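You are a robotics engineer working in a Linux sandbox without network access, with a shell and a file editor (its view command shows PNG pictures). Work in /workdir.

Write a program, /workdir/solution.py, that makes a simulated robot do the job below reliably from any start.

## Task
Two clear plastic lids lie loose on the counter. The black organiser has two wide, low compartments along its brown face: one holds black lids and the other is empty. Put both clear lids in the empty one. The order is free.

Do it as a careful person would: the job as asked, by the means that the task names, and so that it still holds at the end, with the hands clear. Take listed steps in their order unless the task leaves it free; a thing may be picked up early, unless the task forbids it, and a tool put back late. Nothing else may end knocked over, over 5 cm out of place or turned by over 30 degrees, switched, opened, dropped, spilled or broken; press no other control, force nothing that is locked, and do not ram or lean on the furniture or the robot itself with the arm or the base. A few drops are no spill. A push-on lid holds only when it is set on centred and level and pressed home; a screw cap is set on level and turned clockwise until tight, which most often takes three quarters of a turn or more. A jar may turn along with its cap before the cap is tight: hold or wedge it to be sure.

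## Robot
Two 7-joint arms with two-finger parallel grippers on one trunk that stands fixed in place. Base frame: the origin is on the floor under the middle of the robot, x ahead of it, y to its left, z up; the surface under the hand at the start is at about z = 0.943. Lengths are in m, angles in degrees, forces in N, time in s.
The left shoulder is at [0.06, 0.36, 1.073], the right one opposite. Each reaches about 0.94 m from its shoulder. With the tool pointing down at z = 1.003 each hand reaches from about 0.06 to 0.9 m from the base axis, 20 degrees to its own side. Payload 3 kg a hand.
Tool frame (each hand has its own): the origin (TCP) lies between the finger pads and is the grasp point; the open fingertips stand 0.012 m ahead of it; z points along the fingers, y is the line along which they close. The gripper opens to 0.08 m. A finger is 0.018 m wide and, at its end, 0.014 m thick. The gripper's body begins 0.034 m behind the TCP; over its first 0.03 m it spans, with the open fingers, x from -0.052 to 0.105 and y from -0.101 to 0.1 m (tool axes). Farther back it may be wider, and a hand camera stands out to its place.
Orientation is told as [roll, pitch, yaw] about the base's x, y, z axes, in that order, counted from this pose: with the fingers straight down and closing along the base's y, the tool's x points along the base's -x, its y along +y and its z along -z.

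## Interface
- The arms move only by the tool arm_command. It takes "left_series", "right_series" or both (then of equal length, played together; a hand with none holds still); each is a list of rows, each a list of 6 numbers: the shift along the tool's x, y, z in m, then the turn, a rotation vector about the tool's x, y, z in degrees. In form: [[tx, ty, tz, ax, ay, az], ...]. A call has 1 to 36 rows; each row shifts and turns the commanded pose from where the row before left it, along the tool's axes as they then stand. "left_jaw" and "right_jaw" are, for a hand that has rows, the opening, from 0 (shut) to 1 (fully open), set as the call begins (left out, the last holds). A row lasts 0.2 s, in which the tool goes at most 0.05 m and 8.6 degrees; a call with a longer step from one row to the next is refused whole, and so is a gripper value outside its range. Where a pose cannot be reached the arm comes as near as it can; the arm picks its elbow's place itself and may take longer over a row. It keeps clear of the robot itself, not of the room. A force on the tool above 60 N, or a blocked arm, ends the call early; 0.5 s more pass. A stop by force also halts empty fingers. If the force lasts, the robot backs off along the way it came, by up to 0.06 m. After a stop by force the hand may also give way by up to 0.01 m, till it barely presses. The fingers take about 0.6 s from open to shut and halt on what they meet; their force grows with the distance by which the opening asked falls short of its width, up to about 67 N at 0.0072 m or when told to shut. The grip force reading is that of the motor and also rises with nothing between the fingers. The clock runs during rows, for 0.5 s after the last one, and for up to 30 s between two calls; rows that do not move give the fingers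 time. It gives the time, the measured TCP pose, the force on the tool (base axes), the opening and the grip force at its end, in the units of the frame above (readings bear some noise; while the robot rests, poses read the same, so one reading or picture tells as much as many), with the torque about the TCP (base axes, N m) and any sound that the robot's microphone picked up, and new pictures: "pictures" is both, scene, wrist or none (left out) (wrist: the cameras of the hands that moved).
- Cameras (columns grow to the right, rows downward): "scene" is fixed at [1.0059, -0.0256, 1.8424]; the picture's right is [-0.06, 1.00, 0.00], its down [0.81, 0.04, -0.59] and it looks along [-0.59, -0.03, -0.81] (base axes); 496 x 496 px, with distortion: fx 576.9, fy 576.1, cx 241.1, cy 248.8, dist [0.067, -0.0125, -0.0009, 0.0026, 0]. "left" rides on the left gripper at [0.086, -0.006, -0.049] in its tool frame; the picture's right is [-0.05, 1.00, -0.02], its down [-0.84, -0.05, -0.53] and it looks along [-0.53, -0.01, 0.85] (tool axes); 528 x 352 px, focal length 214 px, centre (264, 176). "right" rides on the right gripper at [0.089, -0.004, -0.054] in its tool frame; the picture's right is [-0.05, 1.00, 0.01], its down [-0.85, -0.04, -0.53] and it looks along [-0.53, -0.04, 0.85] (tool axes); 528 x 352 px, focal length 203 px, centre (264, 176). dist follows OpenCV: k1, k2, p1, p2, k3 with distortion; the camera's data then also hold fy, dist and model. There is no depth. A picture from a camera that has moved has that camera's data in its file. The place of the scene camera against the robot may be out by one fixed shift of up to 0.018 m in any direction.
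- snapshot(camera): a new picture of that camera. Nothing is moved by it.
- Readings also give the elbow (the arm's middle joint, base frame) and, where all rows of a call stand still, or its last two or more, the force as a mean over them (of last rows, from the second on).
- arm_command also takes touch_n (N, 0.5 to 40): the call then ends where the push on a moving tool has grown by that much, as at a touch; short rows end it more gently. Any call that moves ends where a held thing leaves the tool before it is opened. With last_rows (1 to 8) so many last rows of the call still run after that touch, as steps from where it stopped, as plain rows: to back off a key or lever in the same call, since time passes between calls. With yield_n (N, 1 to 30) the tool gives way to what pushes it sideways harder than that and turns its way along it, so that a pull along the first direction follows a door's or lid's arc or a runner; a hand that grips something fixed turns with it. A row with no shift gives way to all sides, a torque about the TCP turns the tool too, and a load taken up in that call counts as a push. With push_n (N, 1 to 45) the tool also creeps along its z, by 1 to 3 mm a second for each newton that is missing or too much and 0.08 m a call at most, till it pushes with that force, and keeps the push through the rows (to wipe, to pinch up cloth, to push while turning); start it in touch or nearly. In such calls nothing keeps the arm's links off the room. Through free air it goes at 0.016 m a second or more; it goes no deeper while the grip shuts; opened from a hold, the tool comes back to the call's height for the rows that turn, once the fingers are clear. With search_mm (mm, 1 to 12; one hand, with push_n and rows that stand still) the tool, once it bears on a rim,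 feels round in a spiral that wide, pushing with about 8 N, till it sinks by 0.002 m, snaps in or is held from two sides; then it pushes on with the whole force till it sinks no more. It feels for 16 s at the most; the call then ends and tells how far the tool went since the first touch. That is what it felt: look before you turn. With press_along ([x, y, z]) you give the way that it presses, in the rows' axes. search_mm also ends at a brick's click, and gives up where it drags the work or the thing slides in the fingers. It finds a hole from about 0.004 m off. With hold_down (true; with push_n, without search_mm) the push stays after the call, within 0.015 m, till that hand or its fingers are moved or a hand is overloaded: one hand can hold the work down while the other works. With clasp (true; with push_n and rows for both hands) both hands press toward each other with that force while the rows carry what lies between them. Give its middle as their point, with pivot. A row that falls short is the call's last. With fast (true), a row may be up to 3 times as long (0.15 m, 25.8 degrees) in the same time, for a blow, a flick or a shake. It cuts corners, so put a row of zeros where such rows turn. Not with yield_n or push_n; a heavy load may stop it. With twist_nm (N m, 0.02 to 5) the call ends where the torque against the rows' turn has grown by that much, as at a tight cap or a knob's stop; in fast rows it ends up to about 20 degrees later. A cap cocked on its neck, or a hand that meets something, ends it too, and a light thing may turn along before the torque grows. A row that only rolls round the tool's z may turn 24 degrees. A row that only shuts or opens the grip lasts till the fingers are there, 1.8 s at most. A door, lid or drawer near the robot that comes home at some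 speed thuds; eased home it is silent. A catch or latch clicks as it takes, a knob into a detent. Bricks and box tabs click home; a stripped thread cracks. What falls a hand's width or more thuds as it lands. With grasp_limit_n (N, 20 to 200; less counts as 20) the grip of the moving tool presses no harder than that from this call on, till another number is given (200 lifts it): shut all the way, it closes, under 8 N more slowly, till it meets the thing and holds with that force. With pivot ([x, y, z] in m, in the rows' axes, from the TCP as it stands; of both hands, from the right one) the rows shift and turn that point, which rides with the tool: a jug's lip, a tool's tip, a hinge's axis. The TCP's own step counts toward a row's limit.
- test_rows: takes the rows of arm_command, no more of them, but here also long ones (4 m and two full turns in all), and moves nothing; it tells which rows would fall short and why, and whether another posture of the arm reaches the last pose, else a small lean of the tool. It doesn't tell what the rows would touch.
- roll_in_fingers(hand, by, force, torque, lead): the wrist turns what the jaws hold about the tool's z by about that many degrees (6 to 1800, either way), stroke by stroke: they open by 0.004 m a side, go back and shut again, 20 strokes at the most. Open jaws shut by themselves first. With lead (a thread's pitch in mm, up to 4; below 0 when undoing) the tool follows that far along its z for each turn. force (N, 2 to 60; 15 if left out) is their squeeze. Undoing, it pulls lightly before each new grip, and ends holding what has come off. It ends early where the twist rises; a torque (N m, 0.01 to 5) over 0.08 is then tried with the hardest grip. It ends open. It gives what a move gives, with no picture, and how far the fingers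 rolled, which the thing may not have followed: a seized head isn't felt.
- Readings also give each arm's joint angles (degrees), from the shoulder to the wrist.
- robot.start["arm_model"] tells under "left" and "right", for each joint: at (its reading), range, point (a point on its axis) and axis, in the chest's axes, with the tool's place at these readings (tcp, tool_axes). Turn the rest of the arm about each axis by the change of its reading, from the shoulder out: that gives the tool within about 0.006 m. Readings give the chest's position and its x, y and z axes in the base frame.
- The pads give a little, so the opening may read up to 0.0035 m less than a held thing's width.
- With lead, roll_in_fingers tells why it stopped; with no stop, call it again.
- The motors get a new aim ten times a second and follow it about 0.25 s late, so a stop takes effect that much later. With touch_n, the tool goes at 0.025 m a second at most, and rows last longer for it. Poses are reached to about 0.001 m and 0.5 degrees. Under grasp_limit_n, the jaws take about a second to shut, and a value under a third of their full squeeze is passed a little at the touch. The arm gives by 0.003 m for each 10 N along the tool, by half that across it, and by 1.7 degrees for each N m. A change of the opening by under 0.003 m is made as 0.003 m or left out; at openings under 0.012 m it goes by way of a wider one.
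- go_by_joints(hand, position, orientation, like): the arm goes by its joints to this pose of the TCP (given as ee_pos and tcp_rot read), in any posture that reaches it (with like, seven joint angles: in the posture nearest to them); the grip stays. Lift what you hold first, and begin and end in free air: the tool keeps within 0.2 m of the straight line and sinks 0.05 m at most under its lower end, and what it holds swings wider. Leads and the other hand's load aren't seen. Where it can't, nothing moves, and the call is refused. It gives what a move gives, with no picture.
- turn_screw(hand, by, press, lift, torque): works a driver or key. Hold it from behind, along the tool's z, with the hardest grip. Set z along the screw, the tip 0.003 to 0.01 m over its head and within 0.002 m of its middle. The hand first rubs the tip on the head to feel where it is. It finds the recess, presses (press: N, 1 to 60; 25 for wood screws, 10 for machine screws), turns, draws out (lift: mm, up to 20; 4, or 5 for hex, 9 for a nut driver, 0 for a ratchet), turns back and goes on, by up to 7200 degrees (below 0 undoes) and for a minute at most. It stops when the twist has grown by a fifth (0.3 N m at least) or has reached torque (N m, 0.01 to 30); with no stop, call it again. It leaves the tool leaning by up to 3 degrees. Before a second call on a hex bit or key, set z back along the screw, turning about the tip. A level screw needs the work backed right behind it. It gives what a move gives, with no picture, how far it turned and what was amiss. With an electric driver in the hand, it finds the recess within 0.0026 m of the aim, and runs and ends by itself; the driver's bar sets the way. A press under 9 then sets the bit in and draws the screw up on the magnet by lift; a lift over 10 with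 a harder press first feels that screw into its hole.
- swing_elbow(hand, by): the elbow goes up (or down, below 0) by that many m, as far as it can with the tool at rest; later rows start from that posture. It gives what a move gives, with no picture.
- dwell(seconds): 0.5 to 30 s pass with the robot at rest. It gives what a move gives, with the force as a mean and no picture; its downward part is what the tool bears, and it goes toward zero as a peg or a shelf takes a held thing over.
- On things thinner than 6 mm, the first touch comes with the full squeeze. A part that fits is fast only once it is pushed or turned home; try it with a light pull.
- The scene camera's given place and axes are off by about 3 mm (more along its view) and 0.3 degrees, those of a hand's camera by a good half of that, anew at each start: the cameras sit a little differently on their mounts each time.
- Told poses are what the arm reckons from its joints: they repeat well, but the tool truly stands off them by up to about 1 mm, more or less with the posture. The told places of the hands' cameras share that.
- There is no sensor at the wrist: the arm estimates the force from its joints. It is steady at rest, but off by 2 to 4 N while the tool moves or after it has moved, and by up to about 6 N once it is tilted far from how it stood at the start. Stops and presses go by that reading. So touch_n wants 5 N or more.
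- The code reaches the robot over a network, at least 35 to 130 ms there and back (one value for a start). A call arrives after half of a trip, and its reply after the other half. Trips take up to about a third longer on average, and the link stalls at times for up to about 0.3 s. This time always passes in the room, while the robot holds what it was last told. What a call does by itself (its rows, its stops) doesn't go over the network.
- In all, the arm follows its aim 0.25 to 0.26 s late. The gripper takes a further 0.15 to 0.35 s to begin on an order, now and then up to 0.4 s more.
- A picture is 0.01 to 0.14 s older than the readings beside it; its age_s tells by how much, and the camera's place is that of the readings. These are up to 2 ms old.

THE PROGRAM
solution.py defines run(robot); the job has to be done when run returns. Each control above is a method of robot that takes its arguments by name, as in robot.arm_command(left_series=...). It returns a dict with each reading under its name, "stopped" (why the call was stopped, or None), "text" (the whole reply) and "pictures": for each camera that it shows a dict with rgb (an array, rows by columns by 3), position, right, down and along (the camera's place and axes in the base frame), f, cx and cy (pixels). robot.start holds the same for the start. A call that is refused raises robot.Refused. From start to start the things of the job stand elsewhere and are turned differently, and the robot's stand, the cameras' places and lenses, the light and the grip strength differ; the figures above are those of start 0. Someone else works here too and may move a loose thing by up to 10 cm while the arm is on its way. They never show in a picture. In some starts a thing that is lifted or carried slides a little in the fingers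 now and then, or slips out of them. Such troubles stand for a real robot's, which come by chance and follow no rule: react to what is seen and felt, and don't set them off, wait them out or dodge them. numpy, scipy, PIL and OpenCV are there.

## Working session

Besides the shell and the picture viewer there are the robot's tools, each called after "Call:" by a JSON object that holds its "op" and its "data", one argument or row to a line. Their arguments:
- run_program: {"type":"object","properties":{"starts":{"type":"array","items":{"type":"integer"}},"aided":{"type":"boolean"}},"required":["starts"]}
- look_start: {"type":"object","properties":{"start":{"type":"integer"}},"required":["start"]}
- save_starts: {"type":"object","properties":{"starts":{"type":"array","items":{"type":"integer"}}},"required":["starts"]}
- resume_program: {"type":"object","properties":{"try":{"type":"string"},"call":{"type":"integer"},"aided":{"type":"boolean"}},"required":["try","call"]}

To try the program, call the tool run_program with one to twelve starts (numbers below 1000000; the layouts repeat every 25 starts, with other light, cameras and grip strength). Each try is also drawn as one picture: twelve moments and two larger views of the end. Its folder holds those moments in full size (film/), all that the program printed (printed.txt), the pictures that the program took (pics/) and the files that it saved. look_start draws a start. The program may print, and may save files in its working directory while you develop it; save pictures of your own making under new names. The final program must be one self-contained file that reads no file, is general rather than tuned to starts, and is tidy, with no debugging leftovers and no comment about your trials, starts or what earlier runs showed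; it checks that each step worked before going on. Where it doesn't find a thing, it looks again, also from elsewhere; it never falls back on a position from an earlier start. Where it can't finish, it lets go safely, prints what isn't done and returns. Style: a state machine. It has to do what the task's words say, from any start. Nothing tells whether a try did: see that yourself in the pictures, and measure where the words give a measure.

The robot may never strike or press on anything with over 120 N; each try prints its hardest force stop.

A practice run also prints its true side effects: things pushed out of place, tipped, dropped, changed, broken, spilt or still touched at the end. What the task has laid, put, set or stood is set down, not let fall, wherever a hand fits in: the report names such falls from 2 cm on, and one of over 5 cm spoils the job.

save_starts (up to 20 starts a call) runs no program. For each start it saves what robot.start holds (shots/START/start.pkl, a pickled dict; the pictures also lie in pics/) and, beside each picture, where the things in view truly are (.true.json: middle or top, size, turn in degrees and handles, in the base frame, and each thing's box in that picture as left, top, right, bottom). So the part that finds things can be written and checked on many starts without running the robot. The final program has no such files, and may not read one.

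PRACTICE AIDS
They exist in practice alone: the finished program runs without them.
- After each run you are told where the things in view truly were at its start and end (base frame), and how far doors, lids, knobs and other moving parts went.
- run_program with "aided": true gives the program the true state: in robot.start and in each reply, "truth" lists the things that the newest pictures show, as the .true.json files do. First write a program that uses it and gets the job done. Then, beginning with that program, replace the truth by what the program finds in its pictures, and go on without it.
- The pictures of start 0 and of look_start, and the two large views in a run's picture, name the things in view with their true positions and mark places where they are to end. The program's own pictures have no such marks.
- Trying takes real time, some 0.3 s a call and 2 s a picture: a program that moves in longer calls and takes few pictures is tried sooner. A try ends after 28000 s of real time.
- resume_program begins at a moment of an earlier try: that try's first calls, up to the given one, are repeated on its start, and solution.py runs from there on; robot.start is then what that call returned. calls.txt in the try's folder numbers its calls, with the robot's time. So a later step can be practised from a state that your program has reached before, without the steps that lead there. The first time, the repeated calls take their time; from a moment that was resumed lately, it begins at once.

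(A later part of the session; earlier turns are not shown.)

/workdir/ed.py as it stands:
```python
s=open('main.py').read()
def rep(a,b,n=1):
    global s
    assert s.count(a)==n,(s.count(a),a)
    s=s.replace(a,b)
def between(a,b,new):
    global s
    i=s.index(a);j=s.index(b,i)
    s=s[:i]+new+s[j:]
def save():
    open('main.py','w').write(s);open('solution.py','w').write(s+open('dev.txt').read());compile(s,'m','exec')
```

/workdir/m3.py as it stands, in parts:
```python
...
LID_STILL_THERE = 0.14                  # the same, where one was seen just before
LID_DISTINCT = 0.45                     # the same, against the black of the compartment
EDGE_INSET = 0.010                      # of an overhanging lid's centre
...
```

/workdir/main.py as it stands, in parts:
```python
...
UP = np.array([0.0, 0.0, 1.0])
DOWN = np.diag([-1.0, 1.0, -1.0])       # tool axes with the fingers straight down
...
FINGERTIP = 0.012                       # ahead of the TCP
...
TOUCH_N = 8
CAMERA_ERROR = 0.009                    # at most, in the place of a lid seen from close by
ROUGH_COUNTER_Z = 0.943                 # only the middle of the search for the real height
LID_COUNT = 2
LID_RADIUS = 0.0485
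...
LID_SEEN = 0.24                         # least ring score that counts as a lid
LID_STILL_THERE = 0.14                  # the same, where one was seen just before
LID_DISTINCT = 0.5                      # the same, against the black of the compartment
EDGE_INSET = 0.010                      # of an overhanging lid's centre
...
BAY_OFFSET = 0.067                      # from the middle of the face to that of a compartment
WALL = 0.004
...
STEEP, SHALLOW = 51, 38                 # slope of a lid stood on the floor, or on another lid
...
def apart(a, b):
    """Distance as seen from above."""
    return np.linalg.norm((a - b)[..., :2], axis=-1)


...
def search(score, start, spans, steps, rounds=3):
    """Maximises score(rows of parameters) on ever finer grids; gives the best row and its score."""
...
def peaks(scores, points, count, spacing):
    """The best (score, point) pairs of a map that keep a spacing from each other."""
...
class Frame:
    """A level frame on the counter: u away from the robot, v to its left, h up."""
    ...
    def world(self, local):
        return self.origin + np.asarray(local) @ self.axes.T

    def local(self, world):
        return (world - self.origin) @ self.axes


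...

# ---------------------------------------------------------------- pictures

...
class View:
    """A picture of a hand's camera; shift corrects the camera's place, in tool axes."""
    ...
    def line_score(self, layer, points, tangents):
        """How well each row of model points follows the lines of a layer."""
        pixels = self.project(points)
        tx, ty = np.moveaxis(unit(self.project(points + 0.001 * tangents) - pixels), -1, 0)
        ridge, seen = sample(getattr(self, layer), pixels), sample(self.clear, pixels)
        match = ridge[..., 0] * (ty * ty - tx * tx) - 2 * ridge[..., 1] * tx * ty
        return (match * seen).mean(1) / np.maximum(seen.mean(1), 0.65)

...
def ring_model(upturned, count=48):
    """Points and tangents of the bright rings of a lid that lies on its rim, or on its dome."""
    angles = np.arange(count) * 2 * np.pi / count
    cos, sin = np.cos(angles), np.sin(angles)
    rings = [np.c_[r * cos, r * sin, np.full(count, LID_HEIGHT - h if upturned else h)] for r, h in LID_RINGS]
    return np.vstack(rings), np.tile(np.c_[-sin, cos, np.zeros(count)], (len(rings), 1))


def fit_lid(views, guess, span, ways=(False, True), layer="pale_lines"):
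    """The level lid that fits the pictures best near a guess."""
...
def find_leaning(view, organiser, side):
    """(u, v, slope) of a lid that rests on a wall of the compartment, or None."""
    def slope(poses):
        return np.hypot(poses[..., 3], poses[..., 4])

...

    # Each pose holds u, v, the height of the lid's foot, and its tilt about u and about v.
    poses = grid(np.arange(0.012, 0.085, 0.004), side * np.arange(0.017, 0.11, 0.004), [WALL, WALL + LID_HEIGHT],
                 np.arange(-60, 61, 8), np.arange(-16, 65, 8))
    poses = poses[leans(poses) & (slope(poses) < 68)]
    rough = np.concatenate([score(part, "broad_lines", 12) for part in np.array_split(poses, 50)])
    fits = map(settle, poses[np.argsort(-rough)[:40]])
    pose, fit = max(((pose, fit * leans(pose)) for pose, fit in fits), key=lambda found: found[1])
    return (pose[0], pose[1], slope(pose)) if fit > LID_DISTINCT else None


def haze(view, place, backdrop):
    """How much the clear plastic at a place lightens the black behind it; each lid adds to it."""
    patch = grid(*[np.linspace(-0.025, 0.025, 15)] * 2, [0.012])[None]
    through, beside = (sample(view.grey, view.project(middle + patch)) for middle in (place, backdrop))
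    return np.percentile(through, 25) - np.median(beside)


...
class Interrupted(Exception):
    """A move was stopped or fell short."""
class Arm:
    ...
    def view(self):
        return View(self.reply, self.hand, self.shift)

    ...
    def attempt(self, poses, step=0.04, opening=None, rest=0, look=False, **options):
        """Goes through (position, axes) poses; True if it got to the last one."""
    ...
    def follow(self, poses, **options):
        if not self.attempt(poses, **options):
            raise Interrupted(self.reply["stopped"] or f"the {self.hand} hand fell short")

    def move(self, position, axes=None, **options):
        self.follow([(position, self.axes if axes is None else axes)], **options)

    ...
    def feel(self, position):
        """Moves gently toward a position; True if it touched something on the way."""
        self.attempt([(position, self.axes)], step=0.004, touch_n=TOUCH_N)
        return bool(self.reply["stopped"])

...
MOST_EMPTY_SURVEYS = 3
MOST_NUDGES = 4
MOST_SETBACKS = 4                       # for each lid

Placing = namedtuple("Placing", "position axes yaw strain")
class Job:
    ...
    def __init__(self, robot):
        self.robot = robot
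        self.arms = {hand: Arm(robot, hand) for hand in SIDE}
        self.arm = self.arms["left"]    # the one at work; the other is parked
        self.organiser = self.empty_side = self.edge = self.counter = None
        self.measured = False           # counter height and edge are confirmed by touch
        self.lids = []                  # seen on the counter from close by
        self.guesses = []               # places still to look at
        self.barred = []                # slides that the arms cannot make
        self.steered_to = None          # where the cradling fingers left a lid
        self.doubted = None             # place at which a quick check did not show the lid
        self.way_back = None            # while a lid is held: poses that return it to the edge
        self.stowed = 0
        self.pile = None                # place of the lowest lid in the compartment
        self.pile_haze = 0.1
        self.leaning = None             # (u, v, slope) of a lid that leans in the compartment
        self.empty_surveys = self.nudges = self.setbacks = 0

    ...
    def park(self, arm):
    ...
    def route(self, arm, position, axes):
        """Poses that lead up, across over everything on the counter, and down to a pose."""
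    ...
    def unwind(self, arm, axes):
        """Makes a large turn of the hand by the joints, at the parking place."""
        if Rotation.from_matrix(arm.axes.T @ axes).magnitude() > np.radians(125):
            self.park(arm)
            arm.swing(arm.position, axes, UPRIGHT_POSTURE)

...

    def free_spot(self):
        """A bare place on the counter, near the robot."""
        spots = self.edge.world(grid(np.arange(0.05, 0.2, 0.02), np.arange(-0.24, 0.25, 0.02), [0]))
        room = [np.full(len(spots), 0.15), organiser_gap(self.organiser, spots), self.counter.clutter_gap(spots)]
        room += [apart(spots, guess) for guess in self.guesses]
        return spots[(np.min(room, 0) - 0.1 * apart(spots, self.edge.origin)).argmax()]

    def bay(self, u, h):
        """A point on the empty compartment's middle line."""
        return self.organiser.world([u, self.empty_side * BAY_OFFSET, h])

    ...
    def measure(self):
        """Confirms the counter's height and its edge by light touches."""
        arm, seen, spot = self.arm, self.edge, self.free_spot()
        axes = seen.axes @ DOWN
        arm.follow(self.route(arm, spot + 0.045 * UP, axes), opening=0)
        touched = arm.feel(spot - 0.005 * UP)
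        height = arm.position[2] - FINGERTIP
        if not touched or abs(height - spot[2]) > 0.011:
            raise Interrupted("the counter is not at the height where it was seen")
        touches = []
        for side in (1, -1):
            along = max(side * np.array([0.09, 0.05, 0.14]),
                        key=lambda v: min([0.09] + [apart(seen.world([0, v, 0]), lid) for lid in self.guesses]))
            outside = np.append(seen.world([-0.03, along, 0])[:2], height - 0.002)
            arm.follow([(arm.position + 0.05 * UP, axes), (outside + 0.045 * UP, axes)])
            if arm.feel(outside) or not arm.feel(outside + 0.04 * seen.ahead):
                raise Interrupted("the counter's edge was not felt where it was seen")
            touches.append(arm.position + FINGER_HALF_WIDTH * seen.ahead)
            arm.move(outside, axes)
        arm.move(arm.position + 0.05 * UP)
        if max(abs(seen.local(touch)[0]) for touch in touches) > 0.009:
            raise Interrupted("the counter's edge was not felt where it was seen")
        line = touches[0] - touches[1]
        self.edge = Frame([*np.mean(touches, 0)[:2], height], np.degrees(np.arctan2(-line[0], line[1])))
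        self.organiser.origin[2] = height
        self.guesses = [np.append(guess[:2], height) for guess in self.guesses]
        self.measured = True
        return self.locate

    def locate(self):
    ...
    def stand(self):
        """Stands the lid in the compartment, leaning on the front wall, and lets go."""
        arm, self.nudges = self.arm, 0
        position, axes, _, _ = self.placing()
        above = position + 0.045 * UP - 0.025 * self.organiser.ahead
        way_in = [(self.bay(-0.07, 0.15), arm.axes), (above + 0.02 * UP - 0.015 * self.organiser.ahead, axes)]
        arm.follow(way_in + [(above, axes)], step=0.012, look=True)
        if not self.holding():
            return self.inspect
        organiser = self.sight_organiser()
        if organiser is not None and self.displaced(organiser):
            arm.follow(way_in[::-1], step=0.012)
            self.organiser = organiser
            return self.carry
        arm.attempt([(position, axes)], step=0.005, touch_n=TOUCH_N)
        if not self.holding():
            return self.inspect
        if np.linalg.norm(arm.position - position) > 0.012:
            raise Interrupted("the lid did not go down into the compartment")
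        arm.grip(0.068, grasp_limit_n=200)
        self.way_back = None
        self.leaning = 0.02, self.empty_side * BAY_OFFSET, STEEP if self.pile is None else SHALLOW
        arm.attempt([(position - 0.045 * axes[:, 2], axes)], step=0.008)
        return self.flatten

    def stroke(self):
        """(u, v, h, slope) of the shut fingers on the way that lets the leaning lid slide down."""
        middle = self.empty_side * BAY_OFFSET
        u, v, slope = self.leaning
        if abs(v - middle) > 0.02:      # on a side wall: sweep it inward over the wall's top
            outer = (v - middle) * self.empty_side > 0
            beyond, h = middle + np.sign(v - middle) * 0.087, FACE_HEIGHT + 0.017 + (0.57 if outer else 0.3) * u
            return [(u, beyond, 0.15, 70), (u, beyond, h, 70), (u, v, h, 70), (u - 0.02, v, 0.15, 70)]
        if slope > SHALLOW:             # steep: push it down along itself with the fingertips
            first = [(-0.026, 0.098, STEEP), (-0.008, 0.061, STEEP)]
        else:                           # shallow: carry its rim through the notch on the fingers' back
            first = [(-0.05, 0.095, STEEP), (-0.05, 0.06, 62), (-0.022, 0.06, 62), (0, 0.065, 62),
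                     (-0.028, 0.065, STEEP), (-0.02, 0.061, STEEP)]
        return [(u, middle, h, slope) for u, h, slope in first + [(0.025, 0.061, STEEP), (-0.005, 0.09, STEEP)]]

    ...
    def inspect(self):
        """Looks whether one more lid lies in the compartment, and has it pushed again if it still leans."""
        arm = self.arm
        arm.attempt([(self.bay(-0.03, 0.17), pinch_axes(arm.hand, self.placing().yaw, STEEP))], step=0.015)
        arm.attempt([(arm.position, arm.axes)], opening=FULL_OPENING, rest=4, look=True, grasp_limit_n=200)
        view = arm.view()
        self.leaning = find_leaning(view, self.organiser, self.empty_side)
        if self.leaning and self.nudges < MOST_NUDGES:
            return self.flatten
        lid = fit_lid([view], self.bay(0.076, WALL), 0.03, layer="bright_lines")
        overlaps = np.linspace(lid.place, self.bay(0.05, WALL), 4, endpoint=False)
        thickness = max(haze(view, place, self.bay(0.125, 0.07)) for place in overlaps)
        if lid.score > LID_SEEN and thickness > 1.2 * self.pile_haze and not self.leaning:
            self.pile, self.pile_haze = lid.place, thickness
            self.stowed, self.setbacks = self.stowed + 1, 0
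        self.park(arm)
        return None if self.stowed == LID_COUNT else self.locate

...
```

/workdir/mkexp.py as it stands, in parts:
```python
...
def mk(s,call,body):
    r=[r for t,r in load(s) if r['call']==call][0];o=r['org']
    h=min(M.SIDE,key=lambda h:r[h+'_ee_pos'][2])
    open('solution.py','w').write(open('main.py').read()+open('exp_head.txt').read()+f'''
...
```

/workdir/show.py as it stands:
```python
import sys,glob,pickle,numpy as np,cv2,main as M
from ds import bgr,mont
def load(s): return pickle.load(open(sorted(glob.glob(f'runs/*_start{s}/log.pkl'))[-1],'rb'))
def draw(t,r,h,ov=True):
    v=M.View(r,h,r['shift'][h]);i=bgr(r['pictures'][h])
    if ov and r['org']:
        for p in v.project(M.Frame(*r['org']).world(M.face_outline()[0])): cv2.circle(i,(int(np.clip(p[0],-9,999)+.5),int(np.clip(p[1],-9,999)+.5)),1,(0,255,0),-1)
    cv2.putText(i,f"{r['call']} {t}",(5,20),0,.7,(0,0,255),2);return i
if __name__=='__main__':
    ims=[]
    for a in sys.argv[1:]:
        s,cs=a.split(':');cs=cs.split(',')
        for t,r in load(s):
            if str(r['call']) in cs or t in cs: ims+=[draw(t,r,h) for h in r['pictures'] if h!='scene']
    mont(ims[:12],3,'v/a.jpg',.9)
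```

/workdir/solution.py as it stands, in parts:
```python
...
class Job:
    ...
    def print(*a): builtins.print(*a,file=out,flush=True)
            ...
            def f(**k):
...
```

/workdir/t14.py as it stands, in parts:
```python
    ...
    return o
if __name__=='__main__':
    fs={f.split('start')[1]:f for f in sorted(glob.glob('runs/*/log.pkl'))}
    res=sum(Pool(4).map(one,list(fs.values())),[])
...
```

```bash
cd /workdir && cat exp_head.txt; echo ------; cat tail.txt; echo -----; cat mkexp.py; ls runs | tail -75 | tr '\n' ' '
```

```text
np.set_printoptions(suppress=True, precision=4, linewidth=200)
def setup(robot,hand,org):
    job=Job(robot);job.arm=job.arms[hand];job.organiser=Frame(*org);job.empty_side=1
    def tell(tag=''):
        a=job.arm;o=job.organiser
        print(tag,(o.local(a.position)*1e3).round(),a.width,[((o.local(np.array(t['centre']))*1e3).round().astype(int).tolist(),t['tilt']) for t in a.reply['truth'] if t['name']=='clear lid' and o.local(np.array(t['centre']))[0]>-.04])
    return job,job.arm,tell
------
def run(robot):
    f=Frame([.939,-.054,.948],-20)
    job,arm,tell=setup(robot,'right',(f.world([-.072,-.067,-.004]),-20))
    arm.grip(.08,look=True);arm.shift=camera_shift([arm.view()]);job.organiser=job.sight_organiser();print(arm.shift,job.organiser.origin,job.organiser.yaw)
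    job.pile=job.bay(.06,.004);job.park=lambda a:None;job.stowed=1
    st=job.inspect
    while st in(job.inspect,job.flatten):
        n=st.__name__;st=st()
        if n=='inspect': tell(job.leaning and np.round(job.leaning,3))
-----
from show import *
def mk(s,call,body):
    r=[r for t,r in load(s) if r['call']==call][0];o=r['org']
    h=min(M.SIDE,key=lambda h:r[h+'_ee_pos'][2])
    open('solution.py','w').write(open('main.py').read()+open('exp_head.txt').read()+f'''
def run(robot):
    job,arm,tell=setup(robot,'{h}',({o[0].tolist()},{float(o[1])}))
    A=lambda s:pinch_axes(arm.hand,job.organiser.yaw,s)
'''+body)
RAMP='''
    arm.move(job.bay(-.05,.095),A(50),opening=0,rest=4)
    arm.move(job.bay(-.05,.06),A(62),step=.01,look=True);tell()
    for u,h,s in ((-.035,.06,62),(-.022,.06,62),(-.014,.064,62),(-.004,.069,62),(-.028,.066,44),(-.02,.061,44),(.025,.061,44)):
        arm.move(job.bay(u,h),A(s),step=.003,look=True);tell()
'''
SWEEP='''
    job.pile=job.bay(.06,.004);job.park=lambda a:None;job.stowed=1
    st=job.inspect
    while st in(job.inspect,job.flatten):
        n=st.__name__;st=st()
        if n=='inspect': tell(job.leaning and np.round(job.leaning,3))
'''
029_start226 030_start225 030_start231 030_start240 030_start241 031_start300 031_start301 031_start302 031_start303 031_start304 031_start305 031_start306 031_start307 031_start308 031_start309 031_start310 031_start311 032_start312 032_start313 032_start314 032_start315 032_start316 032_start317 032_start318 032_start319 032_start320 032_start321 032_start322 032_start323 033_start318 034_start318 035_start318 036_start318 037_start326 037_start331 037_start336 037_start343 037_start349 037_start368 037_start374 037_start393 038_start10020 038_start1024 038_start11021 038_start12022 038_start2018 038_start3012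 038_start4013 038_start5014 038_start6015 038_start7016 038_start8017 038_start9019 039_start108008 039_start20000 039_start219009 039_start31001 039_start330010 039_start42002 039_start441011 039_start53003 039_start64004 039_start75005 039_start86006 039_start97007 040_start552023 041_start53003 042_start107 042_start110 042_start112 042_start119 042_start121 042_start222 042_start349 042_start53003 
```

```bash
cd /workdir && python3 - <<'E'
from mkexp import *
from main import *
np.set_printoptions(suppress=True,precision=3,linewidth=200)
r=[r for t,r in load(121) if r['call']==61][0]
org=Frame(*r['org']);view=View(r,'left',r['shift']['left'])
def score(poses, layer="bright_lines", count=24):
    points, tangents = ring_model(False, count)
    tilts = Rotation.from_rotvec(np.c_[poses[:, 3:], np.zeros(len(poses))], degrees=True).as_matrix()
    axes = (org.axes @ tilts).transpose(0, 2, 1)
    middles = org.world(poses[:, :3] + LID_RADIUS * np.outer(np.sin(np.radians(np.hypot(poses[:,3],poses[:,4]))), UP))
    return view.line_score(layer, middles[:, None] + points @ axes, tangents @ axes)
print(search(score,[.012,.067,.004,0,56],[.008,.008,.006,6,6],[.001,.001,.002,2,2]))
print(org.local(view.origin))
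mk(121,61,'''
    def go(path):
        P=[(job.bay(u,h),A(s)) for u,h,s in path]
        arm.attempt(P[:1],step=.02,opening=0,rest=4)
        for p in P[1:]:
            ok=arm.attempt([p],step=.003,touch_n=16,look=True);tell(str(ok)+str(arm.reply['left_ft_force']))
    go([(-0.05, 0.095, STEEP), (-0.05, 0.06, 62), (-0.022, 0.06, 62), (0, 0.065, 62),(-0.028, 0.065, STEEP), (-0.02, 0.061, STEEP),(0.005, 0.061, STEEP),(0.025, 0.061, STEEP), (-0.005, 0.09, STEEP)])
''')
E
```

```text
(array([ 0.015,  0.067, -0.002,  0.   , 56.   ]), 0.48388177156448364)
[-0.057  0.159  0.204]
```

Call:
{"op": "resume_program", "data": {
  "try": "042_start121",
  "call": 61,
  "aided": true
}}

```text
start 121: the program ran to its end; ended at 162 s after 9 calls; force stops 0; side effects: none; picture: runs/043_start121/film.png
truly, at the start (base frame, m): clear lid middle [0.666, -0.193, 0.946], turned -157.0 degrees; organiser front left bay top [0.818, -0.089, 0.94], turned -69.0 degrees; clear lid middle [0.622, -0.032, 0.946], turned -78.0 degrees; clear plastic cup middle [0.595, -0.493, 0.989], turned -71.0 degrees
truly, at the end (base frame, m): clear lid middle [0.666, -0.193, 0.946], turned -157.0 degrees; organiser front left bay top [0.818, -0.089, 0.94], turned -69.0 degrees; clear lid middle [0.844, -0.074, 0.95], turned -81.0 degrees; black lid middle [0.858, -0.228, 1.021], turned 122.0 degrees; black lid middle [0.857, -0.228, 1.013], turned 21.0 degrees; black lid middle [0.858, -0.228, 1.029], turned -92.0 degrees; black lid middle [0.857, -0.227, 1.005], turned 167.0 degrees; black lid middle [0.857, -0.227, 0.997], turned -2.0 degrees; black lid middle [0.857, -0.227, 0.989], turned 32.0 degrees; black lid middle [0.857, -0.227, 0.981], turned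 111.0 degrees; black lid middle [0.857, -0.226, 0.973], turned -58.0 degrees; black lid middle [0.857, -0.226, 0.965], turned -115.0 degrees; black lid middle [0.857, -0.226, 0.958], turned 9.0 degrees; black lid middle [0.857, -0.226, 0.95], turned -92.0 degrees; black cup organiser middle [0.898, -0.13, 1.02], turned -69.0 degrees; paper cup middle [0.949, -0.08, 1.088], turned -121.0 degrees
True[-1.6, -0.3, 0.0] [-50.  67.  60.] 0.0 [([19, 66, 48], 56)]
True[-2.1, -0.8, -0.7] [-22.  67.  60.] 0.0 [([21, 65, 49], 59)]
True[-1.6, -0.2, 0.2] [ 0. 67. 65.] 0.0 [([33, 66, 52], 73)]
True[-2.0, -1.2, 0.0] [-28.  67.  65.] 0.0 [([19, 66, 48], 56)]
True[-2.0, -1.0, -1.1] [-20.  67.  61.] 0.0 [([19, 66, 49], 57)]
True[-1.4, -0.8, 0.4] [ 5. 67. 61.] 0.0 [([33, 65, 52], 73)]
True[-0.9, -0.8, -0.7] [25. 67. 61.] 0.0 [([100, 65, 13], 180)]
True[-1.1, -0.6, -1.4] [-5. 67. 90.] 0.0 [([100, 65, 13], 180)]
```

Call:
{"op": "resume_program", "data": {
  "try": "042_start121",
  "call": 162,
  "aided": true
}}

```text
start 121: the program ran to its end; ended at 432 s after 9 calls; force stops 0; side effects: the hand isn't clear of clear lid; picture: runs/044_start121/film.png
truly, at the start (base frame, m): clear lid middle [0.666, -0.193, 0.946], turned -157.0 degrees; organiser front left bay top [0.818, -0.089, 0.94], turned -69.0 degrees; clear lid middle [0.622, -0.032, 0.946], turned -78.0 degrees; clear plastic cup middle [0.595, -0.493, 0.989], turned -71.0 degrees
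truly, at the end (base frame, m): clear lid middle [0.785, -0.097, 0.985], turned -144.0 degrees; organiser front left bay top [0.829, -0.086, 0.94], turned -70.0 degrees; clear lid middle [0.856, -0.074, 0.95], turned -55.0 degrees; black lid middle [0.866, -0.226, 1.013], turned 20.0 degrees; black lid middle [0.867, -0.226, 1.021], turned 121.0 degrees; black lid middle [0.866, -0.225, 1.005], turned 166.0 degrees; black lid middle [0.867, -0.226, 1.029], turned -93.0 degrees; black lid middle [0.866, -0.225, 0.997], turned -3.0 degrees; black lid middle [0.866, -0.225, 0.989], turned 31.0 degrees; black lid middle [0.866, -0.224, 0.981], turned 110.0 degrees; black lid middle [0.866, -0.224, 0.973], turned -59.0 degrees; black lid middle [0.866, -0.224, 0.965], turned -116.0 degrees; black lid middle [0.866, -0.224, 0.958], turned 8.0 degrees; black lid middle [0.866, -0.224, 0.95], turned -93.0 degrees; black cup organiser middle [0.909, -0.128, 1.02], turned -70.0 degrees; paper cup middle [0.96, -0.079, 1.088], turned -122.0 degrees
truly, parts that move: top counter chest drawer slides from 0 (shut) to 475 (open) mm: 0 at the start, 0 to 0 on the way, 0 at the end; second counter chest drawer slides from 0 (shut) to 475 (open) mm: 0 at the start, 0 to 0 on the way, 0 at the end
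True[-0.5, 0.0, -0.2] [-50.  67.  60.] 0.0 [([27, 66, 47], 42), ([100, 63, 13], 0)]
True[-1.6, -0.6, -1.3] [-22.  67.  60.] 0.0 [([28, 67, 47], 42), ([100, 63, 13], 0)]
False[-1.2, 0.0, -0.2] [-12.  65.  69.] 0.0 [([34, 66, 51], 49), ([102, 62, 13], 0)]
True[-0.8, -1.2, -0.3] [-28.  67.  65.] 0.0 [([28, 67, 47], 42), ([102, 62, 13], 0)]
True[-1.4, -1.0, 0.8] [-20.  67.  61.] 0.0 [([29, 67, 48], 43), ([102, 62, 13], 0)]
False[-0.4, -0.9, -0.8] [-7. 66. 67.] 0.0 [([41, 65, 49], 47), ([111, 61, 13], 0)]
False[-2.7, -0.7, 0.0] [ 4. 64. 72.] 0.0 [([46, 64, 52], 54), ([111, 61, 13], 0)]
True[-1.7, -1.2, -0.6] [-5. 67. 90.] 0.0 [([37, 65, 48], 42), ([111, 61, 13], 0)]
```

```bash
cd /workdir && python3 - <<'E'
from mkexp import *
mk(121,61,'''
    def go(path):
        P=[(job.bay(u,h),A(s)) for u,h,s in path]
        arm.attempt(P[:1],step=.02,opening=0,rest=4)
        for p in P[1:]:
            ok=arm.attempt([p],step=.003,touch_n=16,look=True);tell(str(ok)+str(arm.reply['left_ft_force']))
    go([(-0.017, 0.11, STEEP),(-0.0195, 0.098, STEEP), (-0.0215, 0.091, STEEP), (-0.022, 0.087, STEEP),(-0.019, 0.080, STEEP),(-0.008, 0.061, STEEP),(0.025, 0.061, STEEP), (-0.005, 0.09, STEEP)])
    arm.move(job.bay(-.2,.3))
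''')
E
```

```text
(no output)
```

Call:
{"op": "resume_program", "data": {
  "try": "042_start121",
  "call": 61,
  "aided": true
}}

```text
start 121: the program ran to its end; ended at 157 s after 9 calls; force stops 0; side effects: none; picture: runs/045_start121/film.png
truly, at the start (base frame, m): clear lid middle [0.666, -0.193, 0.946], turned -157.0 degrees; organiser front left bay top [0.818, -0.089, 0.94], turned -69.0 degrees; clear lid middle [0.622, -0.032, 0.946], turned -78.0 degrees; clear plastic cup middle [0.595, -0.493, 0.989], turned -71.0 degrees
truly, at the end (base frame, m): clear lid middle [0.666, -0.193, 0.946], turned -157.0 degrees; organiser front left bay top [0.818, -0.089, 0.94], turned -69.0 degrees; clear lid middle [0.8, -0.083, 0.95], turned -76.0 degrees; black lid middle [0.858, -0.228, 1.029], turned -92.0 degrees; black lid middle [0.857, -0.228, 1.021], turned 122.0 degrees; black lid middle [0.857, -0.227, 1.013], turned 21.0 degrees; clear plastic cup middle [0.595, -0.493, 0.989], turned -71.0 degrees; black lid middle [0.857, -0.227, 1.005], turned 167.0 degrees; black lid middle [0.857, -0.227, 0.997], turned -2.0 degrees; black lid middle [0.857, -0.227, 0.989], turned 32.0 degrees; black lid middle [0.857, -0.227, 0.981], turned 111.0 degrees; clear plastic cup middle [0.536, -0.649, 0.989], turned -15.0 degrees; black lid middle [0.857, -0.226, 0.973], turned -58.0 degrees; black lid middle [0.857, -0.226, 0.965], turned -115.0 degrees; black lid middle [0.857, -0.226, 0.958], turned 9.0 degrees; black lid middle [0.857, -0.226, 0.95], turned -92.0 degrees
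True[-0.7, -1.7, 0.2] [-19.  67.  98.] 0.0 [([19, 66, 48], 56)]
True[-2.7, -0.5, 0.8] [-21.  67.  91.] 0.0 [([20, 66, 48], 55)]
True[-1.5, 0.2, 0.1] [-22.  67.  87.] 0.0 [([22, 66, 47], 51)]
True[-1.8, 0.2, -1.5] [-19.  67.  80.] 0.0 [([29, 67, 44], 44)]
True[-1.5, -0.2, -0.4] [-8. 67. 61.] 0.0 [([56, 72, 13], 0)]
True[-1.8, -1.6, -0.5] [25. 67. 61.] 0.0 [([56, 72, 13], 0)]
True[-2.0, -0.3, -1.5] [-5. 67. 90.] 0.0 [([56, 72, 13], 0)]
```

```bash
cd /workdir && cat > t16.py <<'E'
import pickle,glob,numpy as np,inspect,main as M
from multiprocessing import Pool
np.set_printoptions(suppress=True,precision=3,linewidth=200)
src=inspect.getsource(M.find_leaning).replace("return (pose[0], pose[1], slope(pose)) if fit > LID_DISTINCT else None","return pose,fit")
exec(src,M.__dict__)
def one(f):
    o=[]
    for s,r in pickle.load(open(f,'rb')):
        if s=='inspect' and r.get('pictures'):
            h=list(r['pictures'])[0];org=M.Frame(*r['org'])
            p,fit=M.find_leaning(M.View(r,h,r['shift'][h]),org,1)
            t=[(org.local(np.array(t['centre'])).round(3).tolist(),t['tilt']) for t in r['truth'] if t['name']=='clear lid' and org.local(np.array(t['centre']))[0]>-.02]
            o.append((round(float(fit),2),f.split('/')[1],r['call'],p,t))
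    return o
if __name__=='__main__':
    fs=[f for f in sorted(glob.glob('runs/*/log.pkl')) if f>'runs/026']
    res=sorted(sum(Pool(2).map(one,fs),[]),key=lambda x:-x[0])
    print(len(res))
    for x in res[:22]: print(*x)
    print([x[0] for x in res if any(t[0][2]>.032 for t in x[4])])
E
time OMP_NUM_THREADS=1 timeout 570 python3 t16.py
```

```text
78
0.56 042_start121 167 [ 0.024  0.07   0.006  0.25  41.5  ] [([0.028, 0.067, 0.047], 41), ([0.101, 0.063, 0.013], 0)]
0.55 042_start121 172 [ 0.025  0.07   0.005 -0.25  41.5  ] [([0.028, 0.067, 0.047], 41), ([0.102, 0.063, 0.013], 0)]
0.53 042_start121 177 [ 0.025  0.072  0.007  0.25  41.5  ] [([0.028, 0.068, 0.047], 41), ([0.102, 0.063, 0.013], 0)]
0.52 042_start121 162 [ 0.023  0.07   0.006  0.25  42.   ] [([0.027, 0.067, 0.047], 42), ([0.1, 0.063, 0.013], 0)]
0.49 042_start121 61 [ 0.021  0.069 -0.009  2.75  59.   ] [([0.019, 0.066, 0.048], 56)]
0.42 027_start214 101 [ 0.052  0.049  0.03   5.25  -1.5  ] [([0.078, 0.063, 0.013], 0), ([0.062, 0.066, 0.023], 12)]
0.4 026_start206 90 [  0.073   0.082   0.005 -18.5     5.25 ] [([0.09, 0.065, 0.013], 0), ([0.051, 0.067, 0.024], 14)]
0.4 042_start112 122 [ 0.053  0.078  0.03  12.75  -4.25 ] [([0.086, 0.066, 0.013], 0), ([0.053, 0.066, 0.024], 14)]
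0.39 026_start219 87 [  0.058   0.057  -0.003  14.75  -18.25 ] [([0.088, 0.062, 0.012], 0), ([0.058, 0.066, 0.023], 14)]
0.39 030_start240 112 [  0.045   0.068   0.005   7.5   -19.   ] [([0.052, 0.072, 0.024], 13), ([0.071, 0.059, 0.014], 0)]
0.39 037_start349 94 [ 0.03   0.076  0.022 47.    19.5  ] [([0.049, 0.071, 0.024], 13), ([0.097, 0.077, 0.013], 0)]
0.38 027_start217 105 [  0.068   0.086   0.019 -12.75    0.75 ] [([0.053, 0.068, 0.024], 13), ([0.098, 0.067, 0.013], 0)]
0.38 030_start231 91 [  0.047   0.065  -0.001  10.5   -20.5  ] [([0.067, 0.068, 0.013], 0), ([0.052, 0.067, 0.023], 12)]
0.38 030_start240 97 [  0.05    0.077   0.011 -18.      3.   ] [([0.052, 0.072, 0.024], 13), ([0.071, 0.059, 0.014], 0)]
0.38 042_start110 105 [  0.048   0.064   0.014 -11.25   -7.25 ] [([0.064, 0.06, 0.013], 0), ([0.057, 0.064, 0.021], 9)]
0.37 027_start209 86 [ 0.057  0.07   0.016  9.75  -9.5  ] [([0.086, 0.06, 0.013], 0), ([0.056, 0.07, 0.024], 14)]
0.37 030_start240 102 [  0.047   0.075   0.011 -13.5    -6.   ] [([0.052, 0.072, 0.024], 13), ([0.071, 0.059, 0.014], 0)]
0.37 037_start374 94 [  0.038   0.08    0.025  -3.25  -10.   ] [([0.051, 0.067, 0.024], 13), ([0.071, 0.065, 0.013], 0)]
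0.37 042_start107 112 [  0.072   0.061   0.    -43.5    21.   ] [([0.096, 0.055, 0.013], 0), ([0.046, 0.067, 0.023], 13)]
0.36 026_start218 108 [  0.036   0.061   0.018 -10.5    -7.25 ] [([0.053, 0.067, 0.014], 0), ([0.059, 0.069, 0.021], 7)]
0.36 030_start240 107 [ 0.046  0.07   0.017  9.    -8.75 ] [([0.052, 0.072, 0.024], 13), ([0.071, 0.059, 0.014], 0)]
0.36 042_start222 96 [  0.075   0.064   0.005 -11.25  -14.5  ] [([0.108, 0.069, 0.013], 0), ([0.056, 0.066, 0.024], 13)]
[0.56, 0.55, 0.53, 0.52, 0.49]
real	3m56.632s
user	7m32.909s
sys	0m3.667s
```

```bash
cd /workdir && for f in runs/02[6-9]*/trace.txt runs/03*/trace.txt runs/04*/trace.txt; do grep -m1 inspect $f | grep -oE "\[0\.[01][0-9]*, 0\.0[4-9][0-9]*, 0\.01[0-9]*\]" | cut -d, -f1 | tr -d '['; done | sort -n | tr '\n' ' '; python3 - <<'E'
from mkexp import *
import glob,pickle,mkexp
mkexp.load=lambda s:pickle.load(open('runs/042_start121/log.pkl','rb'))
mk(121,162,'''
    def go(path):
        P=[(job.bay(u,h),A(s)) for u,h,s in path]
        arm.attempt(P[:1],step=.02,opening=0,rest=4)
        for p in P[1:]:
            ok=arm.attempt([p],step=.003,touch_n=16,look=True);tell(str(ok)+str(arm.reply['left_ft_force']))
            if not ok: break
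    go([(-0.017, 0.11, STEEP),(-0.022, 0.087, STEEP),(-0.0235, 0.081, STEEP),(-0.025, 0.076, STEEP),(-0.026, 0.072, STEEP),(-0.017, 0.066, STEEP),(-0.008, 0.061, STEEP),(0.025, 0.061, STEEP), (-0.005, 0.09, STEEP)])
    arm.move(job.bay(-.2,.3))
''')
E
```

```text
0.051 0.052 0.052 0.053 0.053 0.053 0.053 0.053 0.054 0.054 0.054 0.054 0.054 0.054 0.054 0.054 0.054 0.054 0.054 0.055 0.055 0.055 0.056 0.056 0.056 0.057 0.058 0.058 0.058 0.059 0.06 0.06 0.061 0.061 0.061 0.062 0.062 0.063 0.065 0.066 0.067 0.07 
```

Call:
{"op": "resume_program", "data": {
  "try": "042_start121",
  "call": 162,
  "aided": true
}}

```text
start 121: the program crashed; ended at 424 s after 7 calls; force stops 0; side effects: none; picture: runs/046_start121/film.png
truly, at the start (base frame, m): clear lid middle [0.666, -0.193, 0.946], turned -157.0 degrees; organiser front left bay top [0.818, -0.089, 0.94], turned -69.0 degrees; clear lid middle [0.622, -0.032, 0.946], turned -78.0 degrees; clear plastic cup middle [0.595, -0.493, 0.989], turned -71.0 degrees
truly, at the end (base frame, m): clear lid middle [0.779, -0.099, 0.984], turned -144.0 degrees; organiser front left bay top [0.822, -0.089, 0.94], turned -70.0 degrees; clear lid middle [0.849, -0.076, 0.95], turned -54.0 degrees; black lid middle [0.861, -0.228, 1.029], turned -92.0 degrees; black lid middle [0.861, -0.228, 1.021], turned 122.0 degrees; black lid middle [0.86, -0.227, 1.013], turned 20.0 degrees; black lid middle [0.86, -0.227, 1.005], turned 167.0 degrees; clear plastic cup middle [0.595, -0.493, 0.989], turned -71.0 degrees; black lid middle [0.86, -0.227, 0.997], turned -2.0 degrees; black lid middle [0.86, -0.226, 0.989], turned 31.0 degrees; black lid middle [0.86, -0.226, 0.981], turned 110.0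 degrees; black lid middle [0.86, -0.226, 0.973], turned -59.0 degrees; clear plastic cup middle [0.536, -0.649, 0.989], turned -15.0 degrees; black lid middle [0.86, -0.226, 0.965], turned -115.0 degrees; black lid middle [0.86, -0.226, 0.958], turned 9.0 degrees; black lid middle [0.86, -0.226, 0.95], turned -92.0 degrees
True[-1.3, -0.2, -0.5] [-22.  67.  87.] 0.0 [([27, 67, 47], 42), ([100, 63, 13], 0)]
True[-0.6, -1.0, 0.4] [-24.  67.  81.] 0.0 [([27, 67, 47], 42), ([100, 63, 13], 0)]
True[-1.5, 0.1, 2.1] [-25.  67.  76.] 0.0 [([28, 67, 48], 38), ([101, 63, 13], 0)]
True[-0.8, 0.4, 4.3] [-26.  67.  73.] 0.0 [([30, 67, 51], 30), ([101, 63, 13], 0)]
False[-10.0, -2.8, 9.9] [-22.  65.  72.] 0.0 [([34, 65, 51], 30), ([104, 62, 13], 0)]
Traceback (most recent call last):
  File "solution.py", line 1220, in run
    arm.move(job.bay(-.2,.3))
    ~~~~~~~~^^^^^^^^^^^^^^^^^
  File "solution.py", line 689, in move
    self.follow([(position, self.axes if axes is None else axes)], **options)
    ~~~~~~~~~~~^^^^^^^^^^^^^^^^^^^^^^^^^^^^^^^^^^^^^^^^^^^^^^^^^^^^^^^^^^^^^^
  File "solution.py", line 686, in follow
    raise Interrupted(self.reply["stopped"] or f"the {self.hand} hand fell short")
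<run_path>.Interrupted: the left hand fell short
```

```bash
cd /workdir && python3 - <<'E'
from ed import *
rep('''        if slope > SHALLOW:             # steep: push it down along itself with the fingertips
            first = [(-0.026, 0.098, STEEP), (-0.008, 0.061, STEEP)]
''','''        if slope > SHALLOW:             # steep: press its top down to unload its foot, then along itself
            first = [(-0.017, 0.11, STEEP), (-0.022, 0.087, STEEP), (-0.008, 0.061, STEEP)]
''')
rep("LID_DISTINCT = 0.5  ","LID_DISTINCT = 0.45 ")
between('''        self.leaning = find_leaning(view''','''        self.park(arm)
        return None if self.stowed == LID_COUNT''','''        leaning = find_leaning(view, self.organiser, self.empty_side)
        lid = fit_lid([view], self.bay(0.076, WALL), 0.03, layer="bright_lines")
        overlaps = np.linspace(lid.place, self.bay(0.05, WALL), 4, endpoint=False)
        thickness = max(haze(view, place, self.bay(0.125, 0.07)) for place in overlaps)
        if lid.score > LID_SEEN and thickness > 1.2 * self.pile_haze and not leaning:
            self.pile, self.pile_haze = lid.place, thickness
            self.stowed, self.setbacks = self.stowed + 1, 0
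        elif self.nudges < (MOST_NUDGES if leaning else MOST_BLIND_NUDGES):
            self.leaning = leaning or self.leaning
            return self.flatten
''')
rep('''MOST_NUDGES = 4
''','''MOST_NUDGES = 4
MOST_BLIND_NUDGES = 2                   # a lid that leans edge-on to the camera may not show
''')
rep('''        self.way_back = None
        self.leaning = 0.02, self.empty_side * BAY_OFFSET, STEEP if self.pile is None else SHALLOW
''','''        self.way_back = None
''')
rep('''        arm, self.nudges = self.arm, 0
''','''        arm, self.nudges = self.arm, 0
        self.leaning = 0.02, self.empty_side * BAY_OFFSET, STEEP if self.pile is None else SHALLOW
''')
rep('''        touched = arm.feel(spot - 0.005 * UP)
        height = arm.position[2] - FINGERTIP
        if not touched or abs(height - spot[2]) > 0.011:''','''        touched = arm.feel(spot - 0.012 * UP)
        height = arm.position[2] - FINGERTIP
        if not touched or height - spot[2] > 0.012:''')
save()
E
cat main.py dev.txt bias.txt > solution.py
```

```text
(no output)
```

Call:
{"op": "run_program", "data": {
  "starts": [121,119,225,240,318,212,216,213],
  "aided": true
}}

```text
start 121: the program ran to its end; ended at 318 s after 123 calls; force stops 0; side effects: none; picture: runs/047_start121/film.png
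truly, at the start (base frame, m): clear lid middle [0.666, -0.193, 0.946], turned -157.0 degrees; organiser front left bay top [0.818, -0.089, 0.94], turned -69.0 degrees; clear lid middle [0.622, -0.032, 0.946], turned -78.0 degrees; clear plastic cup middle [0.595, -0.493, 0.989], turned -71.0 degrees
truly, at the end (base frame, m): clear lid middle [0.799, -0.094, 0.96], turned -151.0 degrees; organiser front left bay top [0.818, -0.089, 0.94], turned -69.0 degrees; clear lid middle [0.81, -0.085, 0.95], turned -67.0 degrees; paper cup middle [0.561, 0.55, 0.983], turned -43.0 degrees; clear plastic cup middle [0.595, -0.493, 0.989], turned -71.0 degrees; clear plastic cup middle [0.536, -0.649, 0.989], turned -15.0 degrees; paper cup middle [0.584, 0.667, 0.983], turned -15.0 degrees; clear plastic cup middle [0.679, -0.586, 0.989], turned -53.0 degrees
truly, parts that move: top counter chest drawer slides from 0 (shut) to 475 (open) mm: 0 at the start, 0 to 0 on the way, 0 at the end; second counter chest drawer slides from 0 (shut) to 475 (open) mm: 0 at the start, 0 to 0 on the way, 0 at the end
Done: both clear lids lie in the compartment that was empty.

start 119: the program ran to its end; ended at 259 s after 95 calls; force stops 0; side effects: none; picture: runs/047_start119/film.png
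truly, at the start (base frame, m): clear lid middle [0.585, 0.004, 0.958], turned 63.0 degrees; organiser front left bay top [0.809, 0.214, 0.953], turned -105.0 degrees; clear lid middle [0.558, 0.292, 0.958], turned -46.0 degrees
truly, at the end (base frame, m): clear lid middle [0.835, 0.221, 0.962], turned 104.0 degrees; organiser front left bay top [0.809, 0.214, 0.953], turned -105.0 degrees; clear lid middle [0.795, 0.222, 0.973], turned -61.0 degrees; clear plastic cup middle [0.482, -0.608, 1.002], turned 6.0 degrees; paper cup middle [0.557, 0.588, 0.995], turned -97.0 degrees; clear plastic cup middle [0.632, -0.474, 1.002], turned -125.0 degrees; clear plastic cup middle [0.602, -0.587, 1.002], turned -107.0 degrees; lid middle [0.629, -0.743, 1.159], turned -88.0 degrees
truly, parts that move: top counter chest drawer slides from 0 (shut) to 475 (open) mm: 0 at the start, 0 to 0 on the way, 0 at the end; second counter chest drawer slides from 0 (shut) to 475 (open) mm: 0 at the start, 0 to 0 on the way, 0 at the end
Done: both clear lids lie in the compartment that was empty.

start 225: the program ran to its end; ended at 270 s after 103 calls; force stops 0; side effects: none; picture: runs/047_start225/film.png
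truly, at the start (base frame, m): clear lid middle [0.563, -0.234, 0.952], turned -61.0 degrees; organiser front left bay top [0.733, -0.016, 0.947], turned -99.0 degrees; clear lid middle [0.571, 0.155, 0.952], turned 103.0 degrees; black lid middle [0.698, -0.155, 1.035], turned -122.0 degrees; black lid middle [0.698, -0.155, 1.027], turned 92.0 degrees; black lid middle [0.698, -0.155, 1.019], turned -9.0 degrees; black lid middle [0.698, -0.155, 1.011], turned 137.0 degrees; black lid middle [0.698, -0.154, 1.003], turned -32.0 degrees; black lid middle [0.698, -0.154, 0.995], turned 2.0 degrees; black lid middle [0.698, -0.154, 0.987], turned 81.0 degrees; black lid middle [0.698, -0.154, 0.979], turned -88.0 degrees; black lid middle [0.698, -0.154, 0.971], turned -144.0 degrees; paper cup middle [0.835, -0.176, 1.114], turned -17.0 degrees; black lid middle [0.698, -0.154, 0.964], turned -21.0 degrees; paper cup middle [0.835, -0.176, 1.104], turned -62.0 degrees; paper cup middle [0.835, -0.176, 1.095], turned -107.0 degrees
truly, at the end (base frame, m): clear lid middle [0.716, -0.011, 0.962], turned -54.0 degrees; organiser front left bay top [0.733, -0.016, 0.947], turned -99.0 degrees; clear lid middle [0.717, -0.011, 0.956], turned 111.0 degrees; clear plastic cup middle [0.502, -0.564, 0.995], turned -129.0 degrees; clear plastic cup middle [0.392, -0.66, 0.995], turned -14.0 degrees; clear plastic cup middle [0.56, -0.728, 0.995], turned -89.0 degrees
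truly, parts that move: top counter chest drawer slides from 0 (shut) to 475 (open) mm: 0 at the start, 0 to 0 on the way, 0 at the end; second counter chest drawer slides from 0 (shut) to 475 (open) mm: 0 at the start, 0 to 0 on the way, 0 at the end
Done: both clear lids lie in the compartment that was empty.

start 240: the program ran to its end; ended at 272 s after 97 calls; force stops 0; side effects: none; picture: runs/047_start240/film.png
truly, at the start (base frame, m): clear lid middle [0.671, 0.001, 0.95], turned 10.0 degrees; organiser front left bay top [0.862, 0.163, 0.944], turned -78.0 degrees; clear lid middle [0.565, 0.226, 0.95], turned -59.0 degrees; paper cup middle [0.652, 0.511, 0.986], turned -42.0 degrees
truly, at the end (base frame, m): clear lid middle [0.865, 0.168, 0.954], turned 26.0 degrees; organiser front left bay top [0.862, 0.163, 0.944], turned -78.0 degrees; clear lid middle [0.844, 0.163, 0.964], turned -45.0 degrees; clear plastic cup middle [0.532, -0.617, 0.993], turned -10.0 degrees; clear plastic cup middle [0.605, -0.491, 0.993], turned -41.0 degrees
truly, parts that move: top counter chest drawer slides from 0 (shut) to 475 (open) mm: 0 at the start, 0 to 0 on the way, 0 at the end; second counter chest drawer slides from 0 (shut) to 475 (open) mm: 0 at the start, 0 to 0 on the way, 0 at the end
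Done: both clear lids lie in the compartment that was empty.

start 318: the program ran to its end; ended at 319 s after 121 calls; force stops 0; side effects: none; picture: runs/047_start318/film.png
truly, at the start (base frame, m): clear lid middle [0.629, -0.226, 0.954], turned -59.0 degrees; organiser front left bay top [0.94, -0.054, 0.948], turned -110.0 degrees; clear lid middle [0.778, -0.036, 0.954], turned 53.0 degrees
truly, at the end (base frame, m): clear lid middle [0.941, -0.062, 0.958], turned -179.0 degrees; organiser front left bay top [0.94, -0.054, 0.948], turned -110.0 degrees; clear lid middle [0.923, -0.042, 0.969], turned 38.0 degrees; clear plastic cup middle [0.6, -0.589, 0.997], turned -75.0 degrees; clear plastic cup middle [0.472, -0.718, 0.997], turned 2.0 degrees
truly, parts that move: top counter chest drawer slides from 0 (shut) to 475 (open) mm: 0 at the start, 0 to 0 on the way, 0 at the end; second counter chest drawer slides from 0 (shut) to 475 (open) mm: 0 at the start, 0 to 0 on the way, 0 at the end
Done: both clear lids lie in the compartment that was empty.

start 212: the program ran to its end; ended at 68 s after 24 calls; force stops 0; side effects: none; picture: runs/047_start212/film.png
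truly, at the start (base frame, m): clear lid middle [0.63, -0.21, 0.955], turned 34.0 degrees; organiser front left bay top [0.848, -0.062, 0.95], turned -82.0 degrees; clear lid middle [0.701, -0.053, 0.955], turned 170.0 degrees
truly, at the end (base frame, m): clear lid middle [0.63, -0.21, 0.955], turned 34.0 degrees; clear lid middle [0.701, -0.053, 0.955], turned 170.0 degrees; paper cup middle [0.685, 0.483, 0.992], turned -44.0 degrees; clear plastic cup middle [0.569, -0.676, 0.998], turned 10.0 degrees
truly, parts that move: top counter chest drawer slides from 0 (shut) to 475 (open) mm: 0 at the start, 0 to 0 on the way, 0 at the end; second counter chest drawer slides from 0 (shut) to 475 (open) mm: 0 at the start, 0 to 0 on the way, 0 at the end
measure: the counter is not at the height where it was seen
measure: the counter is not at the height where it was seen
measure: the counter is not at the height where it was seen
Not done: 2 of 2 clear lids not seen lying in the compartment.

start 216: the program ran to its end; ended at 297 s after 104 calls; force stops 0; side effects: none; picture: runs/047_start216/film.png
truly, at the start (base frame, m): clear lid middle [0.611, -0.369, 0.946], turned 57.0 degrees; organiser front left bay top [0.839, -0.117, 0.94], turned -105.0 degrees; clear lid middle [0.632, 0.113, 0.946], turned 119.0 degrees
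truly, at the end (base frame, m): clear lid middle [0.822, -0.109, 0.96], turned 44.0 degrees; organiser front left bay top [0.839, -0.117, 0.94], turned -105.0 degrees; clear lid middle [0.837, -0.112, 0.95], turned 91.0 degrees; clear plastic cup middle [0.605, -0.534, 0.989], turned -49.0 degrees; clear plastic cup middle [0.477, -0.696, 0.989], turned -56.0 degrees; paper cup middle [0.622, 0.624, 0.982], turned -20.0 degrees; paper cup middle [0.697, 0.486, 0.982], turned -141.0 degrees
truly, parts that move: top counter chest drawer slides from 0 (shut) to 475 (open) mm: 0 at the start, 0 to 0 on the way, 0 at the end; second counter chest drawer slides from 0 (shut) to 475 (open) mm: 0 at the start, 0 to 0 on the way, 0 at the end
Done: both clear lids lie in the compartment that was empty.

start 213: the program ran to its end; ended at 66 s after 24 calls; force stops 0; side effects: none; picture: runs/047_start213/film.png
truly, at the start (base frame, m): clear lid middle [0.335, -0.129, 0.944], turned -88.0 degrees; organiser front left bay top [0.642, 0.024, 0.938], turned -94.0 degrees; clear lid middle [0.327, 0.135, 0.944], turned -100.0 degrees; black lid middle [0.621, -0.119, 1.027], turned -116.0 degrees; black lid middle [0.621, -0.118, 1.019], turned 98.0 degrees; black lid middle [0.621, -0.118, 1.011], turned -4.0 degrees; paper cup middle [0.758, -0.126, 1.105], turned -12.0 degrees; black lid middle [0.621, -0.118, 1.003], turned 143.0 degrees; paper cup middle [0.758, -0.126, 1.096], turned -57.0 degrees; black lid middle [0.621, -0.118, 0.995], turned -26.0 degrees; black lid middle [0.621, -0.117, 0.987], turned 8.0 degrees; paper cup middle [0.765, -0.021, 1.105], turned 169.0 degrees; black lid middle [0.621, -0.117, 0.979], turned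 86.0 degrees; paper cup middle [0.765, -0.021, 1.096], turned -168.0 degrees; black lid middle [0.621, -0.117, 0.971], turned -83.0 degrees; black lid middle [0.621, -0.117, 0.963], turned -139.0 degrees
truly, at the end (base frame, m): clear lid middle [0.335, -0.129, 0.944], turned -88.0 degrees; organiser front left bay top [0.642, 0.024, 0.938], turned -94.0 degrees; clear lid middle [0.327, 0.135, 0.944], turned -100.0 degrees; clear plastic cup middle [0.452, -0.588, 0.987], turned 5.0 degrees; paper cup middle [0.572, 0.57, 0.98], turned -51.0 degrees; clear plastic cup middle [0.551, -0.503, 0.987], turned -62.0 degrees
truly, parts that move: top counter chest drawer slides from 0 (shut) to 475 (open) mm: 0 at the start, 0 to 0 on the way, 0 at the end; second counter chest drawer slides from 0 (shut) to 475 (open) mm: 0 at the start, 0 to 0 on the way, 0 at the end
measure: the counter is not at the height where it was seen
measure: the counter is not at the height where it was seen
measure: the counter is not at the height where it was seen
Not done: 2 of 2 clear lids not seen lying in the compartment.
```

```bash
cd /workdir && python3 - <<'E'
from ed import *
rep('''    def free_spot(self):
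        """A bare place on the counter, near the robot."""''','''    def free_spots(self):
        """Two bare places on the counter, near the robot."""''')
rep('''        return spots[(np.min(room, 0) - 0.1 * apart(spots, self.edge.origin)).argmax()]
''','''        return [spot for _, spot in peaks(np.min(room, 0) - 0.1 * apart(spots, self.edge.origin), spots, 2, 0.11)]
''')
between('''        arm, seen, spot = self.arm, self.edge, self.free_spot()''','''        touches = []''','''        arm, seen, height = self.arm, self.edge, np.inf
        axes = seen.axes @ DOWN
        for spot in self.free_spots():
            if height > spot[2] + CAMERA_ERROR:     # a high touch may have been on an unseen thing
                arm.follow(self.route(arm, spot + 0.045 * UP, axes), opening=0)
                if not arm.feel(spot - 0.012 * UP):
                    raise Interrupted("the counter is not at the height where it was seen")
                height = min(height, arm.position[2] - FINGERTIP)
''')
rep('''        self.measured = True
        return self.locate
''','''        self.measured, self.empty_surveys = True, 0
        return self.locate if abs(height - seen.origin[2]) < CAMERA_ERROR else self.recover
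''')
rep("# at most, in the place of a lid seen from close by","# a larger difference from a picture is taken for real")
save()
E
grep -n "empty_surveys" main.py; cat main.py dev.txt bias.txt > solution.py
```

```text
761:        self.empty_surveys = self.nudges = self.setbacks = 0
907:        if self.empty_surveys >= MOST_EMPTY_SURVEYS:
909:        shift = np.array(SURVEY_SHIFTS[self.empty_surveys])
910:        self.empty_surveys += 1
970:        self.measured, self.empty_surveys = True, 0
999:                self.empty_surveys = 0
```

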